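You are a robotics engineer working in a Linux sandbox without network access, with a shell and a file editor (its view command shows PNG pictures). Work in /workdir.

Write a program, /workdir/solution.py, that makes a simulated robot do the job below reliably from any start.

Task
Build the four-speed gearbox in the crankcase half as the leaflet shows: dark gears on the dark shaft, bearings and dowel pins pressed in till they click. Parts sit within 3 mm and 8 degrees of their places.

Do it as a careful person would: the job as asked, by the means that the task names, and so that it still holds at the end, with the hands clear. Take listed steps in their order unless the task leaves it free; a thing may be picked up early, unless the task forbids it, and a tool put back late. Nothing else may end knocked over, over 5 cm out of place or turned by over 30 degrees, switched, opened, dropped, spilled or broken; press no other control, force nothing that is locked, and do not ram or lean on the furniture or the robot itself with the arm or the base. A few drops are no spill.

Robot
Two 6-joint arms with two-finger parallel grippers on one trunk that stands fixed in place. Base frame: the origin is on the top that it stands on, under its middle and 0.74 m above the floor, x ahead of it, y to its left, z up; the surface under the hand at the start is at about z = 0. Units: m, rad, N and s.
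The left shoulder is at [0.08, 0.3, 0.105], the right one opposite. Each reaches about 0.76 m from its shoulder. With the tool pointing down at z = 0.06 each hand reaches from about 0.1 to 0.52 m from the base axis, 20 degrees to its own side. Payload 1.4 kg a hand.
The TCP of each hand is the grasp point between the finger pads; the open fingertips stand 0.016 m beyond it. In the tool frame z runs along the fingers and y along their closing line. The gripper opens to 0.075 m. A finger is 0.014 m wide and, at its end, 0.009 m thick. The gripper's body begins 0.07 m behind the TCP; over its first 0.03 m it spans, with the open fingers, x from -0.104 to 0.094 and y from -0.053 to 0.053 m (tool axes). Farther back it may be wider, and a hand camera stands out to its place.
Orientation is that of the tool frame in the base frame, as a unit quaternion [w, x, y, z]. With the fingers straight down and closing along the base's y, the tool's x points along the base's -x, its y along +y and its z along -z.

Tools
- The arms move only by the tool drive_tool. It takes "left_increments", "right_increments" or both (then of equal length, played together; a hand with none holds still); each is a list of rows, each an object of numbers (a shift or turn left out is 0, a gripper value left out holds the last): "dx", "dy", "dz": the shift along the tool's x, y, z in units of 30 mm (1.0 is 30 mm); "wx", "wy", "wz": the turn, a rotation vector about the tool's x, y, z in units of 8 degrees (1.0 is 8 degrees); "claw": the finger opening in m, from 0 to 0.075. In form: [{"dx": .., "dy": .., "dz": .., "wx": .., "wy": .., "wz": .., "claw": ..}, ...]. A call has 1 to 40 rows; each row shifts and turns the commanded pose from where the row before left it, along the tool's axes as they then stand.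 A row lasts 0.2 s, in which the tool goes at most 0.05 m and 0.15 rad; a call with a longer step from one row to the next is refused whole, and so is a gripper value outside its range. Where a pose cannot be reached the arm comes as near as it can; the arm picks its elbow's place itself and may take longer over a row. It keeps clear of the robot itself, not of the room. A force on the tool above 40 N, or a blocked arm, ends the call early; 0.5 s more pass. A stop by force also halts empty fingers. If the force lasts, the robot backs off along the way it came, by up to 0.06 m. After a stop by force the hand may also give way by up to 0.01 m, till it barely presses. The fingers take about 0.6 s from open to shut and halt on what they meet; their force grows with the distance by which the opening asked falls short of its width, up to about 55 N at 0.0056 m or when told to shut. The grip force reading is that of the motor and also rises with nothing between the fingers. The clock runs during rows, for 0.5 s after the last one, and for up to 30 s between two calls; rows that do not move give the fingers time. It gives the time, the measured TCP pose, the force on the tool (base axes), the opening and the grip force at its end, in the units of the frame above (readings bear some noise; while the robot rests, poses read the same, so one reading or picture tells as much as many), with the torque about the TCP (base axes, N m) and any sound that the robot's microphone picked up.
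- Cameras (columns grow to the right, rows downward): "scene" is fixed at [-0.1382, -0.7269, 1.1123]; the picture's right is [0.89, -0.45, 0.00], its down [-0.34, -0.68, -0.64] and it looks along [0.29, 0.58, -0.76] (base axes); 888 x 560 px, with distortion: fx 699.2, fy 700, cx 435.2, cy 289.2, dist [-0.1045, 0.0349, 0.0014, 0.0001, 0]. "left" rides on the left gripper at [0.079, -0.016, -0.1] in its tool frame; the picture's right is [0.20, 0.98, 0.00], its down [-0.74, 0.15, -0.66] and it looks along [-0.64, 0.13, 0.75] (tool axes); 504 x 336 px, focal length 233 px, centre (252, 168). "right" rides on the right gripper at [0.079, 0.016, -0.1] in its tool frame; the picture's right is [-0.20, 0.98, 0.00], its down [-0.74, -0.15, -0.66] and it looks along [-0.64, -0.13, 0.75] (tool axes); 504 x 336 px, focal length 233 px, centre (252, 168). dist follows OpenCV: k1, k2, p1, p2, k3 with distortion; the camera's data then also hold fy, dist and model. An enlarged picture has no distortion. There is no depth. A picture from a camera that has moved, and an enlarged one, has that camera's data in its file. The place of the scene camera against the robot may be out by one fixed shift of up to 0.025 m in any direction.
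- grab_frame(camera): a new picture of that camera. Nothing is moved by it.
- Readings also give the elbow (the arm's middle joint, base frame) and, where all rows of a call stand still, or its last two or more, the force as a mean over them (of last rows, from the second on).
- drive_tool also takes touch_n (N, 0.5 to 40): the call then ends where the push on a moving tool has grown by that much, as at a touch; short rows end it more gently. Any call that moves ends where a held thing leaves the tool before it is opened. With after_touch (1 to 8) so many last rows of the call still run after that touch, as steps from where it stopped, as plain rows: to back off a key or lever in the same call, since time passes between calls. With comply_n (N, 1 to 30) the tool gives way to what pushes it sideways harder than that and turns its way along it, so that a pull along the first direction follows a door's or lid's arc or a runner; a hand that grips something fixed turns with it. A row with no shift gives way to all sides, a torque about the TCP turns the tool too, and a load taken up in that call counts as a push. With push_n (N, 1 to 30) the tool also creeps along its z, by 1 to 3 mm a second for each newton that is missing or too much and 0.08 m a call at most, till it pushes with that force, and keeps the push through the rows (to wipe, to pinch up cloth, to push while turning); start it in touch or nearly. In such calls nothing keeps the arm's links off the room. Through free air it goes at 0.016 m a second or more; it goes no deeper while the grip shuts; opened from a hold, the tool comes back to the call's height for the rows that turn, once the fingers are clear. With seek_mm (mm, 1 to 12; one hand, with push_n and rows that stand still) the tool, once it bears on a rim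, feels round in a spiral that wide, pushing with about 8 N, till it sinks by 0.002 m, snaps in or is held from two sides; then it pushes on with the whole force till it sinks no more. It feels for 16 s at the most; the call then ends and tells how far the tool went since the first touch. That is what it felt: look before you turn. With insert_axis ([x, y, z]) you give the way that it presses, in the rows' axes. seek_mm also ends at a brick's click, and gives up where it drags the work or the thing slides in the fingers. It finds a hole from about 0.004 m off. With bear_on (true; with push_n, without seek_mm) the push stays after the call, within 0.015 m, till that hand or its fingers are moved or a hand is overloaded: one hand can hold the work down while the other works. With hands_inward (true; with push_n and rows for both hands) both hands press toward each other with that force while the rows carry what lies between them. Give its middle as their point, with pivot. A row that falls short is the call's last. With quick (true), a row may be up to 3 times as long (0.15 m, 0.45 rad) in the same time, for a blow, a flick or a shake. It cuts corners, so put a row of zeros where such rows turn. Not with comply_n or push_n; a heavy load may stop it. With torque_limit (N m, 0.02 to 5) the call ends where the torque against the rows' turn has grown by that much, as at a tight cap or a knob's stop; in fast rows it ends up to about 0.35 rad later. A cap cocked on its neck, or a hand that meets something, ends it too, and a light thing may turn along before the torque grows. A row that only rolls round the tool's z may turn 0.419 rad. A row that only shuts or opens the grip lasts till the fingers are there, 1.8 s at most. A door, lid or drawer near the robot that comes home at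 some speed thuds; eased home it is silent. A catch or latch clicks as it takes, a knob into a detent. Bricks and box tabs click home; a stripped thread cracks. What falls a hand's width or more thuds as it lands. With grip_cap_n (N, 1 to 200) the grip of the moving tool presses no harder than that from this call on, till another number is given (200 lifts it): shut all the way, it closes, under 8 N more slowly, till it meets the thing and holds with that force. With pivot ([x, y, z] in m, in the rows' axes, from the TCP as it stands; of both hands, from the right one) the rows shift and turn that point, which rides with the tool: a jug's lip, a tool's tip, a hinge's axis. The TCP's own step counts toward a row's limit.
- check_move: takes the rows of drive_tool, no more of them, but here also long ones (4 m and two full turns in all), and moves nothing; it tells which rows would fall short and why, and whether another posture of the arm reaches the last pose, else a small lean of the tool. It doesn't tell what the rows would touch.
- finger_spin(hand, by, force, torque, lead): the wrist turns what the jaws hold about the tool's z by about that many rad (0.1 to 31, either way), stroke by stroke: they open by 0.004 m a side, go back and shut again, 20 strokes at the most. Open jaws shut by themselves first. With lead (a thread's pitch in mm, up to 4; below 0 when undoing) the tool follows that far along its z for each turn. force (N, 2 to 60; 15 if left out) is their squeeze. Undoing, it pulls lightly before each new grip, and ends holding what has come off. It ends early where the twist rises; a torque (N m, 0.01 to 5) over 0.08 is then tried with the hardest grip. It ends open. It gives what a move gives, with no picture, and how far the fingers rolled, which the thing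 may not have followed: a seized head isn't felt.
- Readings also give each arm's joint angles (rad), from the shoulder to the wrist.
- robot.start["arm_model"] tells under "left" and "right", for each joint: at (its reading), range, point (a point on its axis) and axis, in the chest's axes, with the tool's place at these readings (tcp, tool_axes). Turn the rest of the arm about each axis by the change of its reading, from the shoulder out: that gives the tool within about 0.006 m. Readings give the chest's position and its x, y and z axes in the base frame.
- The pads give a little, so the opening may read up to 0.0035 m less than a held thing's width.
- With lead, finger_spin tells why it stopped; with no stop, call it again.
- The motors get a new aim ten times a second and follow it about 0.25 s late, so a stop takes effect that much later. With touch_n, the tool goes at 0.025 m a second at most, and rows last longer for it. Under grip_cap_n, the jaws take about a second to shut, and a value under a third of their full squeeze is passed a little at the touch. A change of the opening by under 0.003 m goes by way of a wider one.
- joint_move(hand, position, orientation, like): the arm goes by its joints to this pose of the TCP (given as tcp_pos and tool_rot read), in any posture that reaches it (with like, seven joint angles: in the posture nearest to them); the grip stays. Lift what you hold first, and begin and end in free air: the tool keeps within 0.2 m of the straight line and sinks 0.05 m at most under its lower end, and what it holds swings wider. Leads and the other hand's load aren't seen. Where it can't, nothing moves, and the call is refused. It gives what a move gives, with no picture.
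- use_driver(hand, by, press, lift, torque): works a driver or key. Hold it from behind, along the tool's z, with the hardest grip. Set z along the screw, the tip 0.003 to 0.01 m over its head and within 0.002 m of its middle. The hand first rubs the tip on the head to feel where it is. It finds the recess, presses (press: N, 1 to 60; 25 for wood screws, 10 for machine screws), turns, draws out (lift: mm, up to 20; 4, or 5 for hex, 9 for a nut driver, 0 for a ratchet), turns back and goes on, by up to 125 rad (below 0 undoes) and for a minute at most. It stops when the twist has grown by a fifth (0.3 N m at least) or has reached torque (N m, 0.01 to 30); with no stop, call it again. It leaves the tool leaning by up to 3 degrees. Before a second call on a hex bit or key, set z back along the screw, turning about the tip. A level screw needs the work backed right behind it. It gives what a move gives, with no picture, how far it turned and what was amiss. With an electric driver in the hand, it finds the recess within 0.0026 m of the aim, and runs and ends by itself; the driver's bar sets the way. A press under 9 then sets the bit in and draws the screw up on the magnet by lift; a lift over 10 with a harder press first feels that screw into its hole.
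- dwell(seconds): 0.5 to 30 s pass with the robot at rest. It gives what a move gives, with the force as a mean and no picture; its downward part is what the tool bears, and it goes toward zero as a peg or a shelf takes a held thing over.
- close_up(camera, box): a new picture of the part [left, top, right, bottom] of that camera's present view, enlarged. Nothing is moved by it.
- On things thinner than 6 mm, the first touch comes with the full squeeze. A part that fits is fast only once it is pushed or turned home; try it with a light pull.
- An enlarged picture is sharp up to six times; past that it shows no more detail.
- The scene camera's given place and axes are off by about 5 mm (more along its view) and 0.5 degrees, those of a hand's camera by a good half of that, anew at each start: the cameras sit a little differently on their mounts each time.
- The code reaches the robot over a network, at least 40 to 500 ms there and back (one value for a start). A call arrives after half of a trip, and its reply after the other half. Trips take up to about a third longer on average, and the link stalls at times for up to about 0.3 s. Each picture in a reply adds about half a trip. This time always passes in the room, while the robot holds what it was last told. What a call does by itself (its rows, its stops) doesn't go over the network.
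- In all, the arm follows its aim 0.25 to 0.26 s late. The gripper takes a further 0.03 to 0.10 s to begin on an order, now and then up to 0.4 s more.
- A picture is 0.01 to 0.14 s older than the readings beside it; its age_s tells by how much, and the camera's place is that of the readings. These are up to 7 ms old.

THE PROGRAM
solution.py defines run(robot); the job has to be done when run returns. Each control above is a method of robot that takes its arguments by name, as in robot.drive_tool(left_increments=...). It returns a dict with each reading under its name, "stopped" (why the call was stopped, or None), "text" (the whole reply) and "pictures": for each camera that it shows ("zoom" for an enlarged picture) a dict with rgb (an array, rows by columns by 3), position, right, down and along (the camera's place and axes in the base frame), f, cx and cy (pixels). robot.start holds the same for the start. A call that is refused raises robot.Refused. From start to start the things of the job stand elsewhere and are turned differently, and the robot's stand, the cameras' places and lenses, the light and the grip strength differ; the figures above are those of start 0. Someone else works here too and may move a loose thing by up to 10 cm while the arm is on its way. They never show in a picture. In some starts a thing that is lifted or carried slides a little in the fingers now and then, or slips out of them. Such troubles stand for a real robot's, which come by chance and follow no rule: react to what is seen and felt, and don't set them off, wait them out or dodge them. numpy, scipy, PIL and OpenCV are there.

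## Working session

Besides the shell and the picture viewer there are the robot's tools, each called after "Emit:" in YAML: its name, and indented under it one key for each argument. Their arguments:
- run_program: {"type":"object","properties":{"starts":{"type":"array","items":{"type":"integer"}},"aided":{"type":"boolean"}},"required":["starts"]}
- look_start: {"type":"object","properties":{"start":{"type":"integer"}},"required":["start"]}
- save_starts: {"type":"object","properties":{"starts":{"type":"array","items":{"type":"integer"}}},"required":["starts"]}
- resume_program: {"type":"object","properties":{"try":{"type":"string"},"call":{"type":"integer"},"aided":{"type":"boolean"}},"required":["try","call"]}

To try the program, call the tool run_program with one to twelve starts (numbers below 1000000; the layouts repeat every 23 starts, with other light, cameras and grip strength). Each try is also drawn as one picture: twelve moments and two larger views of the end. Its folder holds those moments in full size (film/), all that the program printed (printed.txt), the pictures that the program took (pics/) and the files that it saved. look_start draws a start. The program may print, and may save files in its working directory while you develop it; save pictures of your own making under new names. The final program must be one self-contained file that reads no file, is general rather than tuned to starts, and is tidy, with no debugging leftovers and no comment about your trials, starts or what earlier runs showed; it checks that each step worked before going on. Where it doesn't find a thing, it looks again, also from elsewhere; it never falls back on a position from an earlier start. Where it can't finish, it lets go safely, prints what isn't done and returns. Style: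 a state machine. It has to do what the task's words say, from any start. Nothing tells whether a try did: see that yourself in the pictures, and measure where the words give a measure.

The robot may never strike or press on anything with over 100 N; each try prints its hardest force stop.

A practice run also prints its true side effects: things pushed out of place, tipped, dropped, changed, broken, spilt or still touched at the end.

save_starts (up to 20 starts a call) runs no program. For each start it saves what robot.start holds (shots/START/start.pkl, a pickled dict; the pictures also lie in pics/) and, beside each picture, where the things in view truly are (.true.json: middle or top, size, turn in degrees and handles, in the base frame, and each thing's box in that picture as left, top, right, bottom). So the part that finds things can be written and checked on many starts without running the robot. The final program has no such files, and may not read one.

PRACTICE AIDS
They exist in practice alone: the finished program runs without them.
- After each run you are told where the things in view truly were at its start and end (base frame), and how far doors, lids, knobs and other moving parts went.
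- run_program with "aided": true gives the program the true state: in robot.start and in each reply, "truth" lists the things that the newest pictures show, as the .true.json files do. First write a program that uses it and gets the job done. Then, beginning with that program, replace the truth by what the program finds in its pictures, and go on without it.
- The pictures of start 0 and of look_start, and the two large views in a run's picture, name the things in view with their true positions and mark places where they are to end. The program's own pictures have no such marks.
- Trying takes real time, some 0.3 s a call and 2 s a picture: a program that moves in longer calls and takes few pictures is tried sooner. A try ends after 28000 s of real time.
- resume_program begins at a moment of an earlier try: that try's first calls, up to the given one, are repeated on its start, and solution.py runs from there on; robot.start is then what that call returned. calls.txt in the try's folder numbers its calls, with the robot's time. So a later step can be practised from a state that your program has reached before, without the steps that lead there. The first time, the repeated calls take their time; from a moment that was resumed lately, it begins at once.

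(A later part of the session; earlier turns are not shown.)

Emit:
run_program:
  starts: [117,135,136,139,141,143,145,149,151,153,155,157]

```text
start 117: the program ran to its end; ended at 1245 s after 441 calls; force stops 0; side effects: none; picture: runs/029_start117/film.png
truly, at the start (base frame, m): dark main shaft middle [0.444, -0.455, 0.054], turned -88.0 degrees; bright counter shaft middle [0.446, -0.51, 0.054], turned -88.0 degrees; shift drum middle [0.219, -0.521, 0.041], turned 49.0 degrees; kick starter shaft middle [0.385, -0.704, 0.055], turned 8.0 degrees; white-ringed bright gear middle [0.167, -0.051, 0.008], turned -150.0 degrees; red-ringed bright gear middle [0.298, 0.084, 0.008], turned 122.0 degrees; red-ringed dark gear middle [0.389, -0.103, 0.008], turned 167.0 degrees; yellow-ringed bright gear middle [0.458, -0.095, 0.008], turned -120.0 degrees; yellow-ringed dark gear middle [0.326, -0.073, 0.008], turned -33.0 degrees; blue-ringed bright gear middle [0.222, -0.275, 0.008], turned 25.0 degrees; blue-ringed dark gear middle [0.213, -0.151, 0.008], turned 86.0 degrees; spacer ring middle [0.266, -0.34, 0.005], turned 173.0 degrees; bronze bush middle [0.234, -0.425, 0.007], turned -176.0 degrees; spacer ring middle [0.535, -0.679, 0.005], turned -105.0 degrees; shaft bearing middle [0.246, -0.211, 0.005], turned 117.0 degrees; dowel pin middle [0.551, -0.493, 0.011], turned 12.0 degrees
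truly, at the end (base frame, m): dark main shaft middle [0.36, -0.258, 0.074], turned -101.0 degrees; bright counter shaft middle [0.155, -0.229, 0.009], turned 83.0 degrees; shift drum middle [0.219, -0.521, 0.041], turned 49.0 degrees; kick starter shaft middle [0.385, -0.704, 0.055], turned 8.0 degrees; white-ringed bright gear middle [0.167, -0.051, 0.008], turned -150.0 degrees; red-ringed dark gear middle [0.389, -0.103, 0.008], turned 167.0 degrees; yellow-ringed bright gear middle [0.458, -0.095, 0.008], turned -120.0 degrees; yellow-ringed dark gear middle [0.326, -0.073, 0.008], turned -33.0 degrees; blue-ringed bright gear middle [0.222, -0.275, 0.008], turned 25.0 degrees; blue-ringed dark gear middle [0.213, -0.151, 0.008], turned 86.0 degrees; spacer ring middle [0.266, -0.34, 0.005], turned 173.0 degrees; bronze bush middle [0.234, -0.425, 0.007], turned -176.0 degrees; spacer ring middle [0.535, -0.679, 0.005], turned -105.0 degrees; shaft bearing middle [0.36, -0.298, 0.031], turned -147.0 degrees; dowel pin middle [0.551, -0.493, 0.011], turned 12.0 degrees; shaft bearing middle [0.36, -0.258, 0.031], turned 31.0 degrees
CARRY broken off, 3 parts placed: stopped in row 18 (right hand): the held thing left the tool; the commanded pose is now the measured one
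Not done: counter shaft (counter) is not in place.
Not done: white bright gear (counter) is not in place.
Not done: kick shaft (kick) is not in place.
Not done: red dark gear (main) is not in place.
Not done: red bright gear (counter) is not in place.
Not done: yellow dark gear (main) is not in place.
Not done: yellow bright gear (counter) is not in place.
Not done: blue dark gear (main) is not in place.
Not done: blue bright gear (counter) is not in place.
Not done: spacer ring (main) is not in place.
Not done: spacer ring (counter) is not in place.
Not done: bronze bush (main) is not in place.
Not done: bronze bush (counter) is not in place.
Not done: shift drum (drum) is not in place.
Not done: dowel pin (near pin) is not in place.
Not done: dowel pin (far pin) is not in place.

start 135: the program ran to its end; ended at 1460 s after 824 calls; force stops 0; side effects: none; picture: runs/029_start135/film.png
truly, at the start (base frame, m): dark main shaft middle [0.494, -0.058, 0.054], turned -90.0 degrees; bright counter shaft middle [0.495, -0.113, 0.054], turned -90.0 degrees; shift drum middle [0.166, 0.094, 0.041], turned 178.0 degrees; kick starter shaft middle [0.12, -0.035, 0.055], turned 48.0 degrees; white-ringed bright gear middle [0.234, 0.201, 0.008], turned -61.0 degrees; red-ringed bright gear middle [0.297, 0.293, 0.008], turned 133.0 degrees; red-ringed dark gear middle [0.502, 0.384, 0.008], turned 57.0 degrees; yellow-ringed bright gear middle [0.167, 0.414, 0.008], turned -43.0 degrees; yellow-ringed dark gear middle [0.406, 0.383, 0.008], turned 99.0 degrees; blue-ringed bright gear middle [0.447, 0.307, 0.008], turned 1.0 degrees; blue-ringed dark gear middle [0.499, 0.181, 0.008], turned -24.0 degrees; spacer ring middle [0.398,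 -0.11, 0.005], turned -166.0 degrees; bronze bush middle [0.304, -0.184, 0.007], turned -73.0 degrees; spacer ring middle [0.228, 0.058, 0.005], turned 112.0 degrees; bronze bush middle [0.284, -0.234, 0.007], turned 7.0 degrees; shaft bearing middle [0.341, -0.317, 0.005], turned -124.0 degrees
truly, at the end (base frame, m): dark main shaft middle [0.36, 0.142, 0.074], turned -54.0 degrees; bright counter shaft middle [0.36, 0.101, 0.074], turned -55.0 degrees; shift drum middle [0.408, 0.13, 0.067], turned -134.0 degrees; kick starter shaft middle [0.36, 0.055, 0.081], turned 12.0 degrees; white-ringed bright gear middle [0.36, 0.101, 0.043], turned -97.0 degrees; red-ringed bright gear middle [0.36, 0.101, 0.058], turned 48.0 degrees; red-ringed dark gear middle [0.36, 0.142, 0.058], turned -40.0 degrees; yellow-ringed bright gear middle [0.36, 0.101, 0.073], turned -115.0 degrees; yellow-ringed dark gear middle [0.36, 0.142, 0.073], turned -37.0 degrees; blue-ringed bright gear middle [0.359, 0.101, 0.088], turned -78.0 degrees; blue-ringed dark gear middle [0.36, 0.142, 0.088], turned -96.0 degrees; spacer ring middle [0.359, 0.101, 0.1], turned 134.0 degrees; bronze bush middle [0.36, 0.142, 0.112], turned -73.0 degrees; spacer ring middle [0.36, 0.142, 0.1], turned 40.0 degrees; bronze bush middle [0.36, 0.101, 0.112], turned -9.0 degrees; dowel pin middle [0.41, 0.034, 0.052], turned 16.0 degrees
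CARRY broken off, 8 parts placed: stopped in row 12 (left hand): the held thing left the tool; the commanded pose is now the measured one

start 136: the program ran to its end; ended at 1318 s after 775 calls; force stops 0; side effects: none; picture: runs/029_start136/film.png
truly, at the start (base frame, m): dark main shaft middle [0.47, -0.065, 0.054], turned -92.0 degrees; bright counter shaft middle [0.467, -0.12, 0.054], turned -92.0 degrees; shift drum middle [0.476, -0.317, 0.016], turned 177.0 degrees; kick starter shaft middle [0.501, 0.011, 0.055], turned -73.0 degrees; white-ringed bright gear middle [0.196, 0.087, 0.008], turned 22.0 degrees; red-ringed bright gear middle [0.204, 0.199, 0.008], turned -4.0 degrees; red-ringed dark gear middle [0.407, 0.311, 0.008], turned 84.0 degrees; yellow-ringed bright gear middle [0.301, 0.248, 0.008], turned 40.0 degrees; yellow-ringed dark gear middle [0.24, 0.546, 0.008], turned -116.0 degrees; blue-ringed bright gear middle [0.484, 0.224, 0.008], turned -127.0 degrees; blue-ringed dark gear middle [0.189, 0.302, 0.008], turned 159.0 degrees; spacer ring middle [0.257, -0.173, 0.005], turned 89.0 degrees; bronze bush middle [0.311, -0.199, 0.007], turned -20.0 degrees; spacer ring middle [0.582, -0.156, 0.005], turned -27.0 degrees; bronze bush middle [0.265, 0.107, 0.007], turned -166.0 degrees; shaft bearing middle [0.245, -0.288, 0.005], turned 4.0 degrees
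truly, at the end (base frame, m): dark main shaft middle [0.36, 0.142, 0.074], turned -93.0 degrees; bright counter shaft middle [0.36, 0.102, 0.074], turned -44.0 degrees; shift drum middle [0.408, 0.13, 0.067], turned 122.0 degrees; kick starter shaft middle [0.36, 0.055, 0.081], turned -51.0 degrees; white-ringed bright gear middle [0.36, 0.102, 0.043], turned -2.0 degrees; red-ringed bright gear middle [0.36, 0.102, 0.058], turned -88.0 degrees; red-ringed dark gear middle [0.36, 0.142, 0.058], turned 0.0 degrees; yellow-ringed bright gear middle [0.359, 0.102, 0.073], turned -128.0 degrees; yellow-ringed dark gear middle [0.36, 0.142, 0.073], turned 101.0 degrees; blue-ringed bright gear middle [0.359, 0.101, 0.088], turned 149.0 degrees; blue-ringed dark gear middle [0.36, 0.142, 0.088], turned 39.0 degrees; spacer ring middle [0.36, 0.142, 0.1], turned 48.0 degrees; bronze bush middle [0.36, 0.142, 0.112], turned -32.0 degrees; spacer ring middle [0.359, 0.101, 0.1], turned 57.0 degrees; bronze bush middle [0.36, 0.101, 0.112], turned 110.0 degrees; dowel pin middle [0.33, 0.192, 0.052], turned -73.0 degrees
SET_DOWN broken off, 16 parts placed: stopped in row 40 (right hand): the held thing left the tool; the commanded pose is now the measured one
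CARRY broken off, 16 parts placed: the part in the fingers is not seen
CARRY broken off, 16 parts placed: the part in the fingers is not seen

start 139: the program ran to its end; ended at 1128 s after 708 calls; force stops 0; side effects: none; picture: runs/029_start139/film.png
truly, at the start (base frame, m): dark main shaft middle [0.485, -0.074, 0.054], turned -112.0 degrees; bright counter shaft middle [0.465, -0.126, 0.054], turned -112.0 degrees; shift drum middle [0.226, 0.084, 0.041], turned -86.0 degrees; kick starter shaft middle [0.138, -0.091, 0.055], turned -135.0 degrees; white-ringed bright gear middle [0.395, 0.299, 0.008], turned -147.0 degrees; red-ringed bright gear middle [0.498, 0.478, 0.008], turned 92.0 degrees; red-ringed dark gear middle [0.251, 0.311, 0.008], turned 134.0 degrees; yellow-ringed bright gear middle [0.181, 0.154, 0.008], turned -161.0 degrees; yellow-ringed dark gear middle [0.264, -0.1, 0.008], turned 136.0 degrees; blue-ringed bright gear middle [0.5, 0.199, 0.008], turned 113.0 degrees; blue-ringed dark gear middle [0.3, 0.437, 0.008], turned -5.0 degrees; spacer ring middle [0.327, -0.067, 0.005], turned -90.0 degrees; bronze bush middle [0.224, -0.182, 0.007], turned -63.0 degrees; bronze bush middle [0.152, -0.012, 0.007], turned -109.0 degrees; shaft bearing middle [0.148, -0.187, 0.005], turned 75.0 degrees; dowel pin middle [0.386, -0.341, 0.011], turned 147.0 degrees
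truly, at the end (base frame, m): dark main shaft middle [0.36, 0.142, 0.074], turned -88.0 degrees; bright counter shaft middle [0.36, 0.101, 0.074], turned -64.0 degrees; shift drum middle [0.408, 0.13, 0.067], turned -26.0 degrees; kick starter shaft middle [0.36, 0.055, 0.081], turned -171.0 degrees; white-ringed bright gear middle [0.36, 0.102, 0.043], turned 177.0 degrees; red-ringed bright gear middle [0.36, 0.101, 0.058], turned -4.0 degrees; red-ringed dark gear middle [0.36, 0.142, 0.058], turned 26.0 degrees; yellow-ringed bright gear middle [0.36, 0.101, 0.073], turned 91.0 degrees; yellow-ringed dark gear middle [0.36, 0.142, 0.073], turned 111.0 degrees; blue-ringed bright gear middle [0.36, 0.101, 0.088], turned 29.0 degrees; blue-ringed dark gear middle [0.36, 0.142, 0.088], turned -113.0 degrees; spacer ring middle [0.36, 0.142, 0.1], turned -114.0 degrees; bronze bush middle [0.36, 0.142, 0.112], turned -64.0 degrees; spacer ring middle [0.36, 0.101, 0.1], turned -134.0 degrees; bronze bush middle [0.359, 0.101, 0.112], turned -132.0 degrees; dowel pin middle [0.41, 0.034, 0.052], turned -124.0 degrees

start 141: the program ran to its end; ended at 930 s after 641 calls; force stops 0; side effects: none; picture: runs/029_start141/film.png
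truly, at the start (base frame, m): dark main shaft middle [0.447, -0.456, 0.054], turned -91.0 degrees; bright counter shaft middle [0.446, -0.511, 0.054], turned -91.0 degrees; shift drum middle [0.532, -0.582, 0.041], turned -163.0 degrees; kick starter shaft middle [0.421, -0.714, 0.055], turned -151.0 degrees; white-ringed bright gear middle [0.34, -0.053, 0.008], turned 3.0 degrees; red-ringed bright gear middle [0.311, 0.073, 0.008], turned 146.0 degrees; red-ringed dark gear middle [0.508, -0.198, 0.008], turned -34.0 degrees; yellow-ringed bright gear middle [0.434, 0.004, 0.008], turned 169.0 degrees; yellow-ringed dark gear middle [0.257, -0.274, 0.008], turned -81.0 degrees; blue-ringed bright gear middle [0.124, -0.103, 0.008], turned 108.0 degrees; blue-ringed dark gear middle [0.482, -0.122, 0.008], turned -46.0 degrees; spacer ring middle [0.165, -0.442, 0.005], turned -140.0 degrees; bronze bush middle [0.212, -0.622, 0.007], turned -41.0 degrees; spacer ring middle [0.225, -0.351, 0.005], turned 143.0 degrees; bronze bush middle [0.304, -0.667, 0.007], turned -136.0 degrees; shaft bearing middle [0.281, -0.143, 0.005], turned -40.0 degrees
truly, at the end (base frame, m): dark main shaft middle [0.36, -0.258, 0.074], turned -91.0 degrees; bright counter shaft middle [0.36, -0.298, 0.074], turned -128.0 degrees; shift drum middle [0.408, -0.27, 0.067], turned -103.0 degrees; kick starter shaft middle [0.36, -0.345, 0.081], turned -79.0 degrees; white-ringed bright gear middle [0.36, -0.299, 0.043], turned -93.0 degrees; red-ringed bright gear middle [0.36, -0.298, 0.058], turned 170.0 degrees; red-ringed dark gear middle [0.36, -0.258, 0.058], turned 15.0 degrees; yellow-ringed bright gear middle [0.36, -0.298, 0.073], turned 50.0 degrees; yellow-ringed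 dark gear middle [0.36, -0.258, 0.073], turned -117.0 degrees; blue-ringed bright gear middle [0.36, -0.298, 0.088], turned 0.0 degrees; blue-ringed dark gear middle [0.36, -0.258, 0.088], turned 22.0 degrees; spacer ring middle [0.36, -0.258, 0.1], turned 5.0 degrees; bronze bush middle [0.36, -0.258, 0.112], turned 79.0 degrees; spacer ring middle [0.36, -0.298, 0.1], turned -73.0 degrees; bronze bush middle [0.36, -0.298, 0.112], turned 9.0 degrees; shaft bearing middle [0.36, -0.258, 0.031], turned 163.0 degrees

start 143: the program ran to its end; ended at 1253 s after 780 calls; force stops 0; side effects: none; picture: runs/029_start143/film.png
truly, at the start (base frame, m): dark main shaft middle [0.462, -0.058, 0.054], turned -90.0 degrees; bright counter shaft middle [0.462, -0.113, 0.054], turned -90.0 degrees; shift drum middle [0.553, -0.156, 0.041], turned -18.0 degrees; kick starter shaft middle [0.253, -0.145, 0.055], turned -15.0 degrees; white-ringed bright gear middle [0.125, 0.083, 0.008], turned 61.0 degrees; red-ringed bright gear middle [0.357, 0.317, 0.008], turned 164.0 degrees; red-ringed dark gear middle [0.425, 0.276, 0.008], turned -65.0 degrees; yellow-ringed bright gear middle [0.464, 0.359, 0.008], turned -138.0 degrees; yellow-ringed dark gear middle [0.286, 0.433, 0.008], turned -50.0 degrees; blue-ringed bright gear middle [0.224, 0.12, 0.008], turned 33.0 degrees; spacer ring middle [0.498, -0.294, 0.005], turned 58.0 degrees; bronze bush middle [0.256, -0.004, 0.007], turned -62.0 degrees; spacer ring middle [0.313, -0.052, 0.005], turned 97.0 degrees; bronze bush middle [0.2, -0.181, 0.007], turned 77.0 degrees; shaft bearing middle [0.172, -0.254, 0.005], turned -63.0 degrees; dowel pin middle [0.35, -0.177, 0.011], turned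 165.0 degrees
truly, at the end (base frame, m): dark main shaft middle [0.36, 0.142, 0.074], turned -89.0 degrees; bright counter shaft middle [0.36, 0.101, 0.074], turned -42.0 degrees; shift drum middle [0.408, 0.13, 0.067], turned 78.0 degrees; kick starter shaft middle [0.36, 0.055, 0.081], turned 9.0 degrees; white-ringed bright gear middle [0.36, 0.101, 0.043], turned 74.0 degrees; red-ringed bright gear middle [0.36, 0.101, 0.058], turned 81.0 degrees; red-ringed dark gear middle [0.36, 0.142, 0.058], turned -148.0 degrees; yellow-ringed bright gear middle [0.36, 0.101, 0.073], turned 115.0 degrees; yellow-ringed dark gear middle [0.36, 0.142, 0.073], turned -169.0 degrees; blue-ringed bright gear middle [0.36, 0.101, 0.088], turned 33.0 degrees; blue-ringed dark gear middle [0.36, 0.142, 0.088], turned -100.0 degrees; spacer ring middle [0.36, 0.1, 0.1], turned 166.0 degrees; bronze bush middle [0.36, 0.142, 0.112], turned -26.0 degrees; spacer ring middle [0.36, 0.142, 0.1], turned 86.0 degrees; bronze bush middle [0.359, 0.101, 0.112], turned 76.0 degrees; dowel pin middle [0.33, 0.192, 0.052], turned -109.0 degrees
GRASP broken off, 10 parts placed: the grip is not the part's width

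start 145: the program ran to its end; ended at 1629 s after 834 calls; force stops 0; side effects: none; picture: runs/029_start145/film.png
truly, at the start (base frame, m): dark main shaft middle [0.462, -0.458, 0.054], turned -90.0 degrees; bright counter shaft middle [0.462, -0.513, 0.054], turned -90.0 degrees; shift drum middle [0.472, -0.379, 0.041], turned -15.0 degrees; kick starter shaft middle [0.139, -0.613, 0.055], turned -47.0 degrees; white-ringed bright gear middle [0.27, 0.042, 0.008], turned 114.0 degrees; red-ringed bright gear middle [0.206, -0.048, 0.008], turned -9.0 degrees; red-ringed dark gear middle [0.361, 0.006, 0.008], turned 85.0 degrees; yellow-ringed bright gear middle [0.496, -0.188, 0.008], turned 117.0 degrees; yellow-ringed dark gear middle [0.5, -0.301, 0.008], turned 127.0 degrees; blue-ringed bright gear middle [0.573, -0.014, 0.008], turned 35.0 degrees; blue-ringed dark gear middle [0.354, -0.084, 0.008], turned -117.0 degrees; spacer ring middle [0.363, -0.513, 0.005], turned -11.0 degrees; bronze bush middle [0.239, -0.44, 0.007], turned -45.0 degrees; spacer ring middle [0.551, -0.636, 0.005], turned -71.0 degrees; bronze bush middle [0.23, -0.57, 0.007], turned -5.0 degrees; shaft bearing middle [0.228, -0.148, 0.005], turned 15.0 degrees
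truly, at the end (base frame, m): dark main shaft middle [0.36, -0.258, 0.074], turned -90.0 degrees; bright counter shaft middle [0.36, -0.299, 0.074], turned -120.0 degrees; shift drum middle [0.408, -0.27, 0.067], turned -16.0 degrees; kick starter shaft middle [0.36, -0.345, 0.081], turned 106.0 degrees; white-ringed bright gear middle [0.36, -0.298, 0.043], turned 6.0 degrees; red-ringed bright gear middle [0.36, -0.299, 0.058], turned -1.0 degrees; red-ringed dark gear middle [0.36, -0.258, 0.058], turned 97.0 degrees; yellow-ringed bright gear middle [0.36, -0.299, 0.073], turned 45.0 degrees; yellow-ringed dark gear middle [0.36, -0.257, 0.073], turned -161.0 degrees; blue-ringed bright gear middle [0.36, -0.299, 0.088], turned -49.0 degrees; blue-ringed dark gear middle [0.36, -0.257, 0.088], turned -92.0 degrees; spacer ring middle [0.36, -0.258, 0.1], turned 49.0 degrees; bronze bush middle [0.361, -0.299, 0.112], turned 61.0 degrees; spacer ring middle [0.36, -0.3, 0.1], turned 36.0 degrees; bronze bush middle [0.36, -0.258, 0.112], turned 115.0 degrees; shaft bearing middle [0.36, -0.258, 0.031], turned -105.0 degrees
CARRY broken off, 5 parts placed: stopped in row 15 (right hand): the held thing left the tool; the commanded pose is now the measured one
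SET_DOWN broken off, 5 parts placed: stopped in row 5 (right hand): the held thing left the tool; the commanded pose is now the measured one

start 149: the program ran to its end; ended at 888 s after 633 calls; force stops 0; side effects: none; picture: runs/029_start149/film.png
truly, at the start (base frame, m): dark main shaft middle [0.468, -0.546, 0.054], turned -87.0 degrees; bright counter shaft middle [0.471, -0.601, 0.054], turned -87.0 degrees; shift drum middle [0.446, -0.79, 0.041], turned -90.0 degrees; kick starter shaft middle [0.289, -0.75, 0.055], turned -115.0 degrees; white-ringed bright gear middle [0.361, -0.011, 0.008], turned -104.0 degrees; red-ringed bright gear middle [0.502, -0.333, 0.008], turned 76.0 degrees; red-ringed dark gear middle [0.322, -0.194, 0.008], turned -136.0 degrees; yellow-ringed bright gear middle [0.489, -0.147, 0.008], turned -12.0 degrees; yellow-ringed dark gear middle [0.137, -0.177, 0.008], turned -63.0 degrees; blue-ringed bright gear middle [0.279, -0.118, 0.008], turned 69.0 degrees; blue-ringed dark gear middle [0.216, -0.272, 0.008], turned 99.0 degrees; spacer ring middle [0.165, -0.646, 0.005], turned 74.0 degrees; bronze bush middle [0.36, -0.645, 0.007], turned -31.0 degrees; spacer ring middle [0.283, -0.821, 0.005], turned -97.0 degrees; bronze bush middle [0.361, -0.57, 0.007], turned -39.0 degrees; shaft bearing middle [0.178, -0.397, 0.005], turned 153.0 degrees
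truly, at the end (base frame, m): dark main shaft middle [0.36, -0.358, 0.074], turned -99.0 degrees; bright counter shaft middle [0.36, -0.399, 0.074], turned -116.0 degrees; shift drum middle [0.408, -0.37, 0.067], turned -19.0 degrees; kick starter shaft middle [0.36, -0.445, 0.081], turned -43.0 degrees; white-ringed bright gear middle [0.36, -0.398, 0.043], turned 160.0 degrees; red-ringed bright gear middle [0.36, -0.399, 0.058], turned -8.0 degrees; red-ringed dark gear middle [0.36, -0.358, 0.058], turned -100.0 degrees; yellow-ringed bright gear middle [0.36, -0.399, 0.073], turned -85.0 degrees; yellow-ringed dark gear middle [0.36, -0.358, 0.073], turned -4.0 degrees; blue-ringed bright gear middle [0.36, -0.399, 0.088], turned -51.0 degrees; blue-ringed dark gear middle [0.36, -0.358, 0.088], turned -177.0 degrees; spacer ring middle [0.36, -0.358, 0.1], turned 61.0 degrees; bronze bush middle [0.36, -0.357, 0.112], turned 113.0 degrees; spacer ring middle [0.36, -0.399, 0.1], turned -108.0 degrees; bronze bush middle [0.36, -0.4, 0.112], turned -111.0 degrees; shaft bearing middle [0.36, -0.358, 0.031], turned 61.0 degrees

start 151: the program ran to its end; ended at 1258 s after 771 calls; force stops 0; side effects: none; picture: runs/029_start151/film.png
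truly, at the start (base frame, m): dark main shaft middle [0.44, -0.45, 0.054], turned -81.0 degrees; bright counter shaft middle [0.448, -0.504, 0.054], turned -81.0 degrees; shift drum middle [0.249, -0.547, 0.041], turned -168.0 degrees; kick starter shaft middle [0.328, -0.706, 0.055], turned -78.0 degrees; white-ringed bright gear middle [0.157, 0.052, 0.008], turned 64.0 degrees; red-ringed bright gear middle [0.296, -0.133, 0.008], turned -21.0 degrees; red-ringed dark gear middle [0.408, -0.109, 0.008], turned -108.0 degrees; yellow-ringed bright gear middle [0.319, 0.116, 0.008], turned -161.0 degrees; yellow-ringed dark gear middle [0.065, -0.1, 0.008], turned 167.0 degrees; blue-ringed bright gear middle [0.35, -0.023, 0.008], turned -71.0 degrees; blue-ringed dark gear middle [0.211, -0.223, 0.008], turned 77.0 degrees; spacer ring middle [0.525, -0.69, 0.005], turned 20.0 degrees; bronze bush middle [0.182, -0.543, 0.007], turned -169.0 degrees; spacer ring middle [0.339, -0.503, 0.005], turned -21.0 degrees; bronze bush middle [0.138, -0.353, 0.007], turned -108.0 degrees; shaft bearing middle [0.562, -0.487, 0.005], turned -98.0 degrees
truly, at the end (base frame, m): dark main shaft middle [0.36, -0.258, 0.074], turned -80.0 degrees; bright counter shaft middle [0.361, -0.297, 0.074], turned -117.0 degrees; shift drum middle [0.408, -0.27, 0.067], turned -110.0 degrees; kick starter shaft middle [0.36, -0.345, 0.081], turned 18.0 degrees; white-ringed bright gear middle [0.36, -0.298, 0.043], turned -80.0 degrees; red-ringed bright gear middle [0.361, -0.297, 0.058], turned -9.0 degrees; red-ringed dark gear middle [0.36, -0.257, 0.058], turned -60.0 degrees; yellow-ringed bright gear middle [0.361, -0.297, 0.073], turned 55.0 degrees; yellow-ringed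 dark gear middle [0.36, -0.258, 0.073], turned -61.0 degrees; blue-ringed bright gear middle [0.361, -0.297, 0.088], turned 160.0 degrees; blue-ringed dark gear middle [0.36, -0.257, 0.088], turned 162.0 degrees; spacer ring middle [0.361, -0.296, 0.1], turned 128.0 degrees; bronze bush middle [0.36, -0.257, 0.112], turned 36.0 degrees; spacer ring middle [0.36, -0.257, 0.1], turned -44.0 degrees; bronze bush middle [0.361, -0.296, 0.112], turned 156.0 degrees; dowel pin middle [0.33, -0.208, 0.052], turned 53.0 degrees
CARRY broken off, 9 parts placed: stopped in row 11 (right hand): the held thing left the tool; the commanded pose is now the measured one

start 153: the program ran to its end; ended at 1737 s after 740 calls; force stops 0; side effects: none; picture: runs/029_start153/film.png
truly, at the start (base frame, m): dark main shaft middle [0.449, -0.455, 0.054], turned -93.0 degrees; bright counter shaft middle [0.447, -0.51, 0.054], turned -93.0 degrees; shift drum middle [0.586, -0.571, 0.041], turned 151.0 degrees; kick starter shaft middle [0.156, -0.44, 0.055], turned -165.0 degrees; white-ringed bright gear middle [0.432, -0.107, 0.008], turned -149.0 degrees; red-ringed bright gear middle [0.185, -0.099, 0.008], turned 172.0 degrees; red-ringed dark gear middle [0.311, -0.003, 0.008], turned 161.0 degrees; yellow-ringed bright gear middle [0.196, -0.225, 0.008], turned 173.0 degrees; yellow-ringed dark gear middle [0.243, 0.031, 0.008], turned 104.0 degrees; blue-ringed bright gear middle [0.476, 0.121, 0.008], turned -173.0 degrees; blue-ringed dark gear middle [0.457, 0.015, 0.008], turned 38.0 degrees; spacer ring middle [0.266, -0.567, 0.005], turned -53.0 degrees; bronze bush middle [0.287, -0.684, 0.007], turned -43.0 degrees; spacer ring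 middle [0.205, -0.314, 0.005], turned 92.0 degrees; bronze bush middle [0.217, -0.634, 0.007], turned -110.0 degrees; shaft bearing middle [0.344, -0.492, 0.005], turned -167.0 degrees
truly, at the end (base frame, m): dark main shaft middle [0.36, -0.258, 0.074], turned -116.0 degrees; bright counter shaft middle [0.36, -0.298, 0.074], turned -104.0 degrees; shift drum middle [0.522, -0.521, 0.016], turned 57.0 degrees; kick starter shaft middle [0.36, -0.345, 0.081], turned -56.0 degrees; white-ringed bright gear middle [0.36, -0.298, 0.043], turned 139.0 degrees; red-ringed bright gear middle [0.36, -0.298, 0.058], turned -152.0 degrees; red-ringed dark gear middle [0.36, -0.258, 0.058], turned -151.0 degrees; yellow-ringed bright gear middle [0.36, -0.298, 0.073], turned 102.0 degrees; yellow-ringed dark gear middle [0.36, -0.258, 0.073], turned 139.0 degrees; blue-ringed bright gear middle [0.36, -0.298, 0.088], turned 33.0 degrees; blue-ringed dark gear middle [0.36, -0.258, 0.088], turned 77.0 degrees; spacer ring middle [0.36, -0.258, 0.1], turned 55.0 degrees; bronze bush middle [0.36, -0.257, 0.112], turned 78.0 degrees; spacer ring middle [0.36, -0.298, 0.1], turned -137.0 degrees; bronze bush middle [0.36, -0.299, 0.112], turned -121.0 degrees; shaft bearing middle [0.36, -0.258, 0.031], turned -143.0 degrees
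SET_DOWN broken off, 1 parts placed: stopped in row 12 (right hand): the held thing left the tool; the commanded pose is now the measured one
SET_DOWN broken off, 1 parts placed: the part has slipped out
GRASP broken off, 11 parts placed: the grip is not the part's width
Not done: shift drum (drum) is not in place.
Not done: dowel pin (near pin) is not in place.
Not done: dowel pin (far pin) is not in place.

start 155: the program ran to its end; ended at 1456 s after 824 calls; force stops 0; side effects: none; picture: runs/029_start155/film.png
truly, at the start (base frame, m): dark main shaft middle [0.452, -0.086, 0.054], turned -88.0 degrees; bright counter shaft middle [0.454, -0.141, 0.054], turned -88.0 degrees; shift drum middle [0.555, -0.244, 0.041], turned -55.0 degrees; kick starter shaft middle [0.261, -0.171, 0.055], turned -154.0 degrees; white-ringed bright gear middle [0.223, 0.032, 0.008], turned 132.0 degrees; red-ringed bright gear middle [0.437, 0.449, 0.008], turned 161.0 degrees; red-ringed dark gear middle [0.501, 0.267, 0.008], turned -68.0 degrees; yellow-ringed bright gear middle [0.237, 0.213, 0.008], turned -28.0 degrees; yellow-ringed dark gear middle [0.189, 0.115, 0.008], turned -43.0 degrees; blue-ringed bright gear middle [0.5, 0.041, 0.008], turned 110.0 degrees; blue-ringed dark gear middle [0.542, 0.426, 0.008], turned -75.0 degrees; spacer ring middle [0.244, -0.091, 0.005], turned -37.0 degrees; bronze bush middle [0.363, -0.301, 0.007], turned 110.0 degrees; spacer ring middle [0.181, -0.211, 0.005], turned -91.0 degrees; bronze bush middle [0.544, -0.134, 0.007], turned -140.0 degrees; shaft bearing middle [0.278, -0.306, 0.005], turned 176.0 degrees
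truly, at the end (base frame, m): dark main shaft middle [0.36, 0.142, 0.074], turned -88.0 degrees; bright counter shaft middle [0.36, 0.102, 0.074], turned -41.0 degrees; shift drum middle [0.408, 0.13, 0.067], turned 77.0 degrees; kick starter shaft middle [0.36, 0.055, 0.081], turned -132.0 degrees; white-ringed bright gear middle [0.36, 0.102, 0.043], turned 168.0 degrees; red-ringed bright gear middle [0.36, 0.102, 0.058], turned 64.0 degrees; red-ringed dark gear middle [0.36, 0.143, 0.058], turned -153.0 degrees; yellow-ringed bright gear middle [0.36, 0.102, 0.073], turned -99.0 degrees; yellow-ringed dark gear middle [0.36, 0.143, 0.073], turned -79.0 degrees; blue-ringed bright gear middle [0.36, 0.102, 0.088], turned 70.0 degrees; blue-ringed dark gear middle [0.36, 0.143, 0.088], turned -163.0 degrees; spacer ring middle [0.36, 0.142, 0.1], turned -62.0 degrees; bronze bush middle [0.36, 0.143, 0.112], turned 121.0 degrees; spacer ring middle [0.36, 0.102, 0.1], turned -79.0 degrees; bronze bush middle [0.36, 0.102, 0.112], turned -93.0 degrees; dowel pin middle [0.41, 0.034, 0.052], turned -24.0 degrees
GRASP broken off, 5 parts placed: the part has slipped out
CARRY broken off, 10 parts placed: stopped in row 8 (left hand): the held thing left the tool; the commanded pose is now the measured one

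start 157: the program ran to its end; ended at 1085 s after 691 calls; force stops 0; side effects: none; picture: runs/029_start157/film.png
truly, at the start (base frame, m): dark main shaft middle [0.462, -0.054, 0.054], turned -83.0 degrees; bright counter shaft middle [0.469, -0.108, 0.054], turned -83.0 degrees; shift drum middle [0.495, 0.072, 0.041], turned 122.0 degrees; kick starter shaft middle [0.213, -0.224, 0.055], turned 121.0 degrees; white-ringed bright gear middle [0.134, 0.079, 0.008], turned -30.0 degrees; red-ringed dark gear middle [0.532, 0.36, 0.008], turned -14.0 degrees; yellow-ringed bright gear middle [0.358, 0.307, 0.008], turned -156.0 degrees; yellow-ringed dark gear middle [0.449, 0.288, 0.008], turned 129.0 degrees; blue-ringed bright gear middle [0.427, 0.372, 0.008], turned 72.0 degrees; blue-ringed dark gear middle [0.216, 0.357, 0.008], turned -10.0 degrees; spacer ring middle [0.254, 0.075, 0.005], turned -144.0 degrees; bronze bush middle [0.327, -0.053, 0.007], turned 171.0 degrees; spacer ring middle [0.124, -0.168, 0.005], turned -125.0 degrees; bronze bush middle [0.218, -0.019, 0.007], turned -136.0 degrees; shaft bearing middle [0.327, -0.233, 0.005], turned -7.0 degrees; dowel pin middle [0.408, -0.288, 0.011], turned -174.0 degrees
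truly, at the end (base frame, m): dark main shaft middle [0.36, 0.142, 0.074], turned -83.0 degrees; bright counter shaft middle [0.36, 0.102, 0.074], turned -47.0 degrees; shift drum middle [0.408, 0.13, 0.067], turned 170.0 degrees; kick starter shaft middle [0.36, 0.055, 0.081], turned -179.0 degrees; white-ringed bright gear middle [0.36, 0.102, 0.043], turned -102.0 degrees; red-ringed bright gear middle [0.36, 0.101, 0.058], turned -130.0 degrees; red-ringed dark gear middle [0.36, 0.142, 0.058], turned -26.0 degrees; yellow-ringed bright gear middle [0.36, 0.102, 0.073], turned 108.0 degrees; yellow-ringed dark gear middle [0.36, 0.142, 0.073], turned 44.0 degrees; blue-ringed bright gear middle [0.36, 0.102, 0.088], turned -36.0 degrees; blue-ringed dark gear middle [0.36, 0.142, 0.088], turned -154.0 degrees; spacer ring middle [0.36, 0.142, 0.1], turned 132.0 degrees; bronze bush middle [0.36, 0.142, 0.112], turned 145.0 degrees; spacer ring middle [0.36, 0.102, 0.1], turned -89.0 degrees; bronze bush middle [0.36, 0.101, 0.112], turned -172.0 degrees; dowel pin middle [0.33, 0.192, 0.052], turned -67.0 degrees
```

```bash
cd /workdir; cat dev/pins.py; timeout 120 python3 dev/pins.py 029 135 136 139 141 143 145 149 151 155 157; cmp solution.py src_028/final_028.txt && cmp solution.py runs/029_start157/solution.py && echo unchanged
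```

```text
from PIL import Image, ImageDraw
import glob,json,sys,numpy as np
run=sys.argv[1];S=[int(a) for a in sys.argv[2:]]
off=lambda s:-.5 if s%23 in(11,18) else 0 if s%23 in(0,1,4,5,9,12,17,19,20,21,22) else -.4
out=Image.new('RGB',(1512,168*((len(S)+1)//2)))
for k,s in enumerate(S):
    F=sorted(glob.glob(f'/workdir/runs/{run}_start{s}/pics/*zoom.png'),key=lambda f:int(f.split('/')[-1].split('_')[0]))
    def miss(f,p):
        d=json.load(open(f[:-4]+'.json'));w,h=Image.open(f).size
        ray=np.array(d['along'])+np.array(d['right'])*(w/2-d['cx'])/d['f']+np.array(d['down'])*(h/2-d['cy'])/d['f'];ray/=np.linalg.norm(ray)
        v=np.array(p)-d['position'];return np.linalg.norm(v-ray*(v@ray))<.03 and d['f']>450 and np.linalg.norm(v)<.2
    near=[f for f in F[:-5] if miss(f,[.33,.192+off(s),.055])];far=[f for f in F[:-5] if miss(f,[.41,.034+off(s),.055])]
    for j,f in enumerate([near[-1],far[-1],F[-5]]):
        x,y=k%2*756+j*252,k//2*168
        out.paste(Image.open(f).resize((252,168)),(x,y));ImageDraw.Draw(out).text((x+4,y+10),f"{s} {f.split('/')[-1][:3]} {['near','far','end'][j]}",fill='yellow')
out.save(f'/tmp/pins_{run}.png')
unchanged
```

View /workdir/runs/029_start153/film.png

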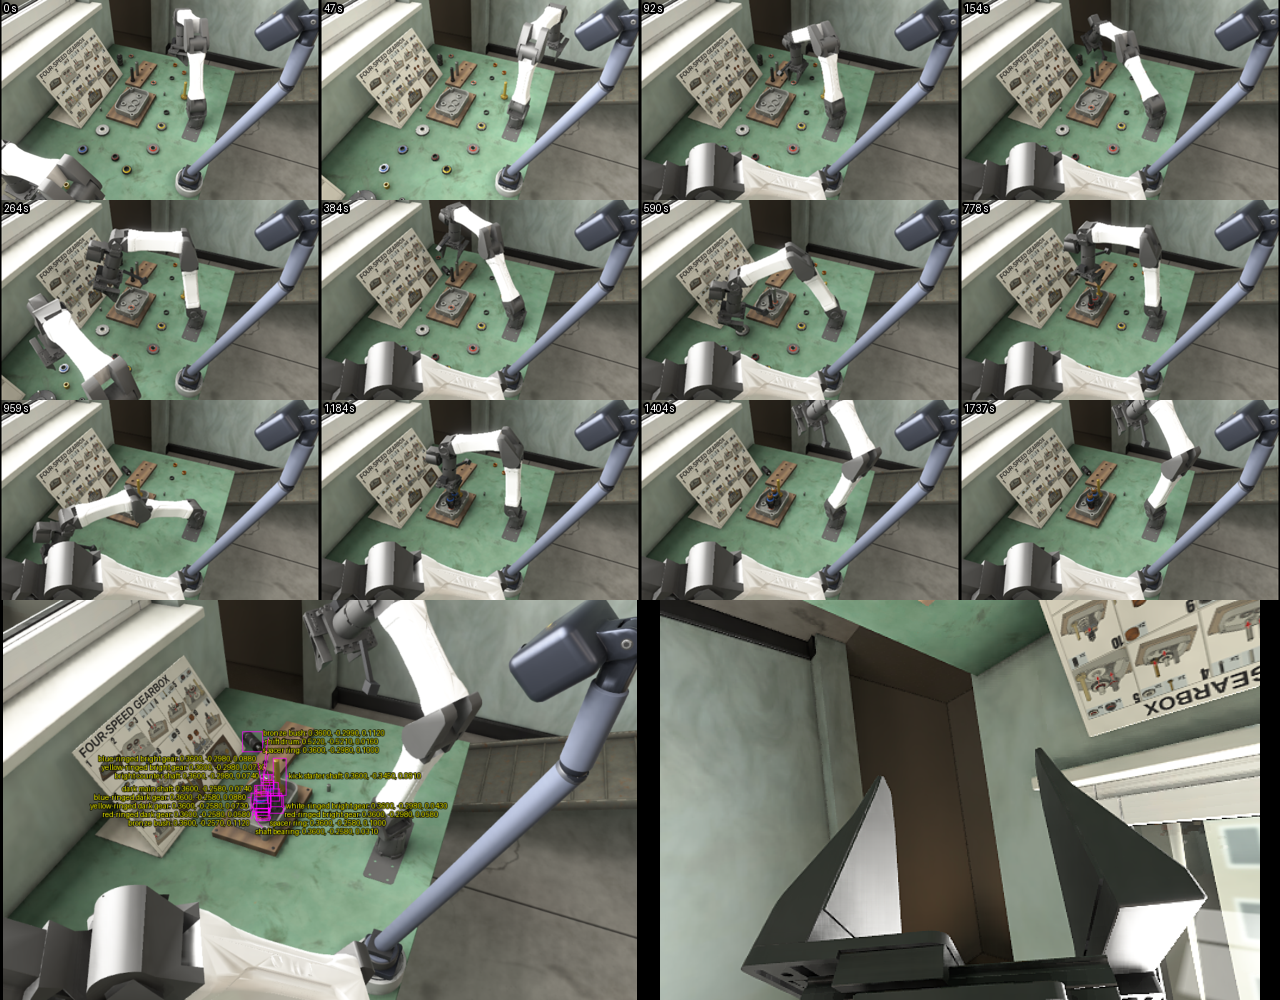

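View /workdir/runs/029_start117/film.png

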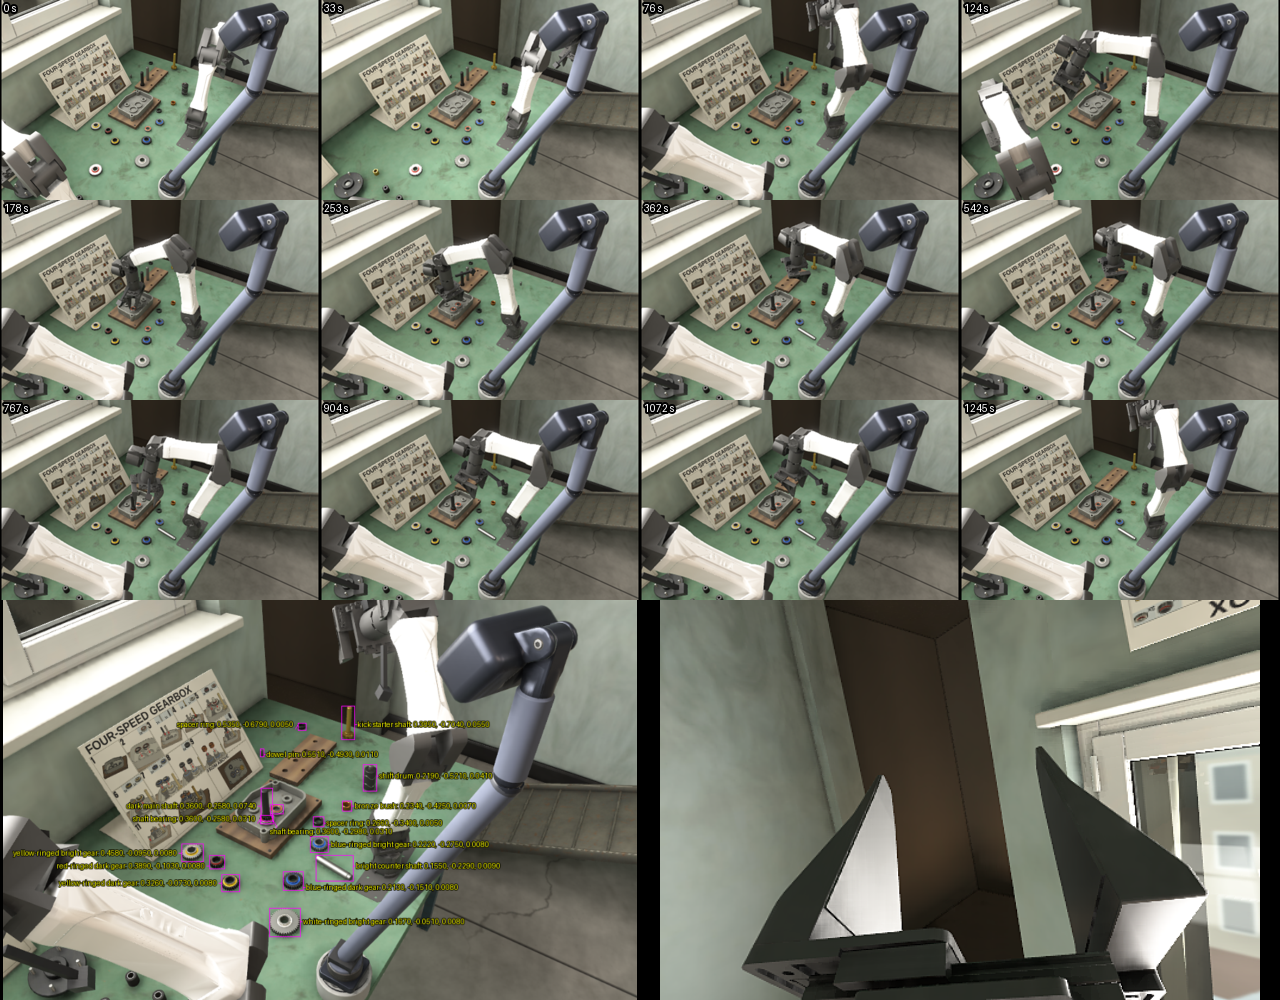

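View /tmp/pins_029.png

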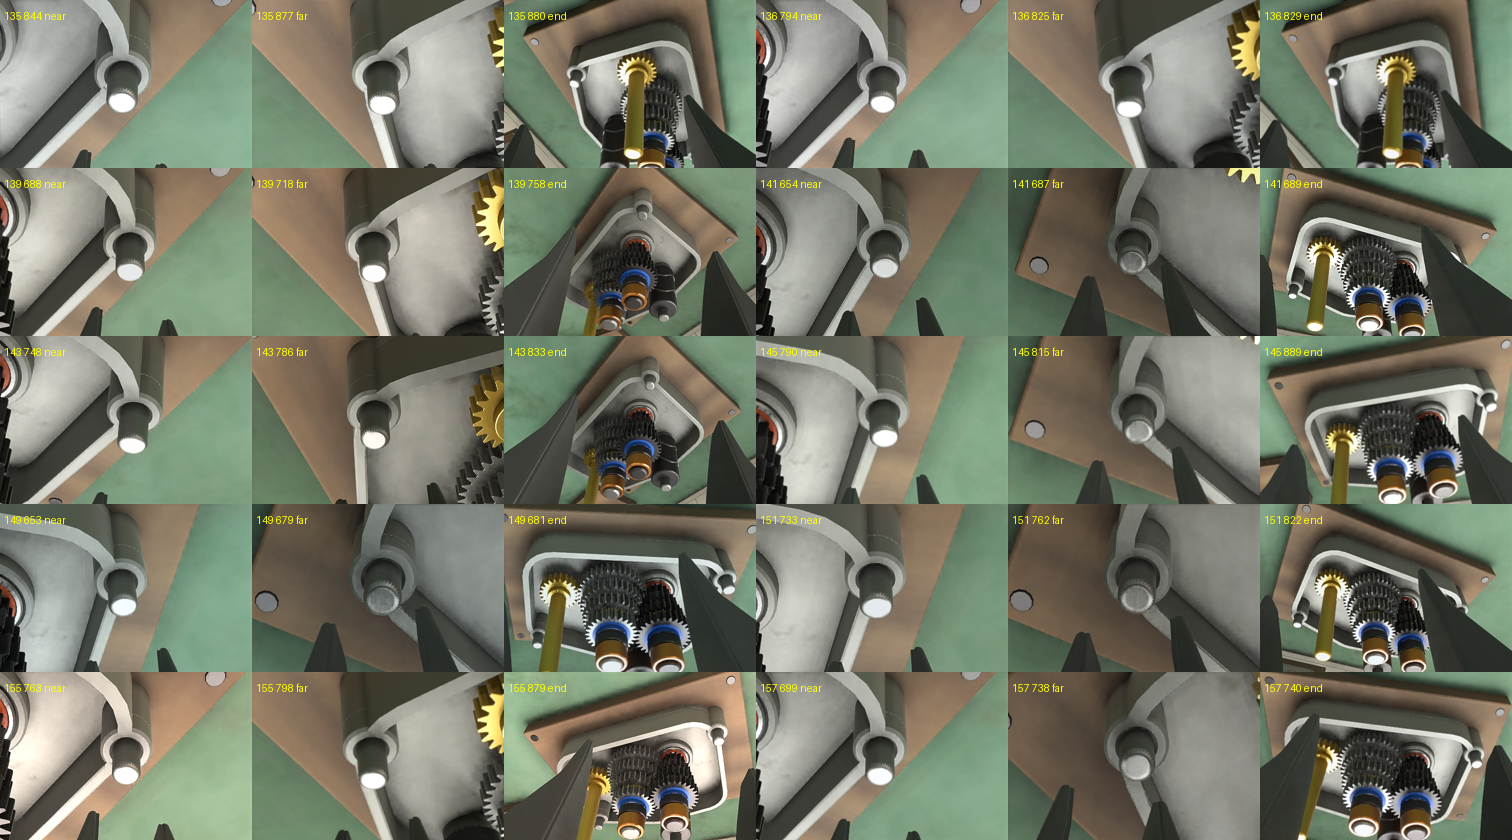

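```bash
cd /workdir; python3 - <<'EOF'
import ast,re
s=open('solution.py').read();ast.parse(s)
print([l for l in s.splitlines() if re.match(r'(import|from) ',l)])
print('file access:',re.findall(r'\bopen\(|pickle|imread|imwrite|np\.load|json|truth',s))
print('prints:',[l.strip()[:70] for l in s.splitlines() if 'print(' in l])
EOF
grep -h -c "left the tool\|slipped out" runs/029_start*/printed.txt | paste -sd' '; ls -d runs/029_start* | paste -sd' '
```

```text
['from contextlib import contextmanager, suppress', 'from dataclasses import dataclass, replace', 'from enum import Enum, auto', 'from functools import cache', 'from itertools import product', 'import cv2', 'import numpy as np', 'from scipy.spatial import ConvexHull', 'from scipy.spatial.transform import Rotation']
file access: []
prints: ['print(f"{state.name} broken off, {len(self.placed)} parts placed: {tro', 'print(f"Not done: {fault}.")']
1 1 1 0 0 0 2 0 1 2 2 0
runs/029_start117 runs/029_start135 runs/029_start136 runs/029_start139 runs/029_start141 runs/029_start143 runs/029_start145 runs/029_start149 runs/029_start151 runs/029_start153 runs/029_start155 runs/029_start157
```

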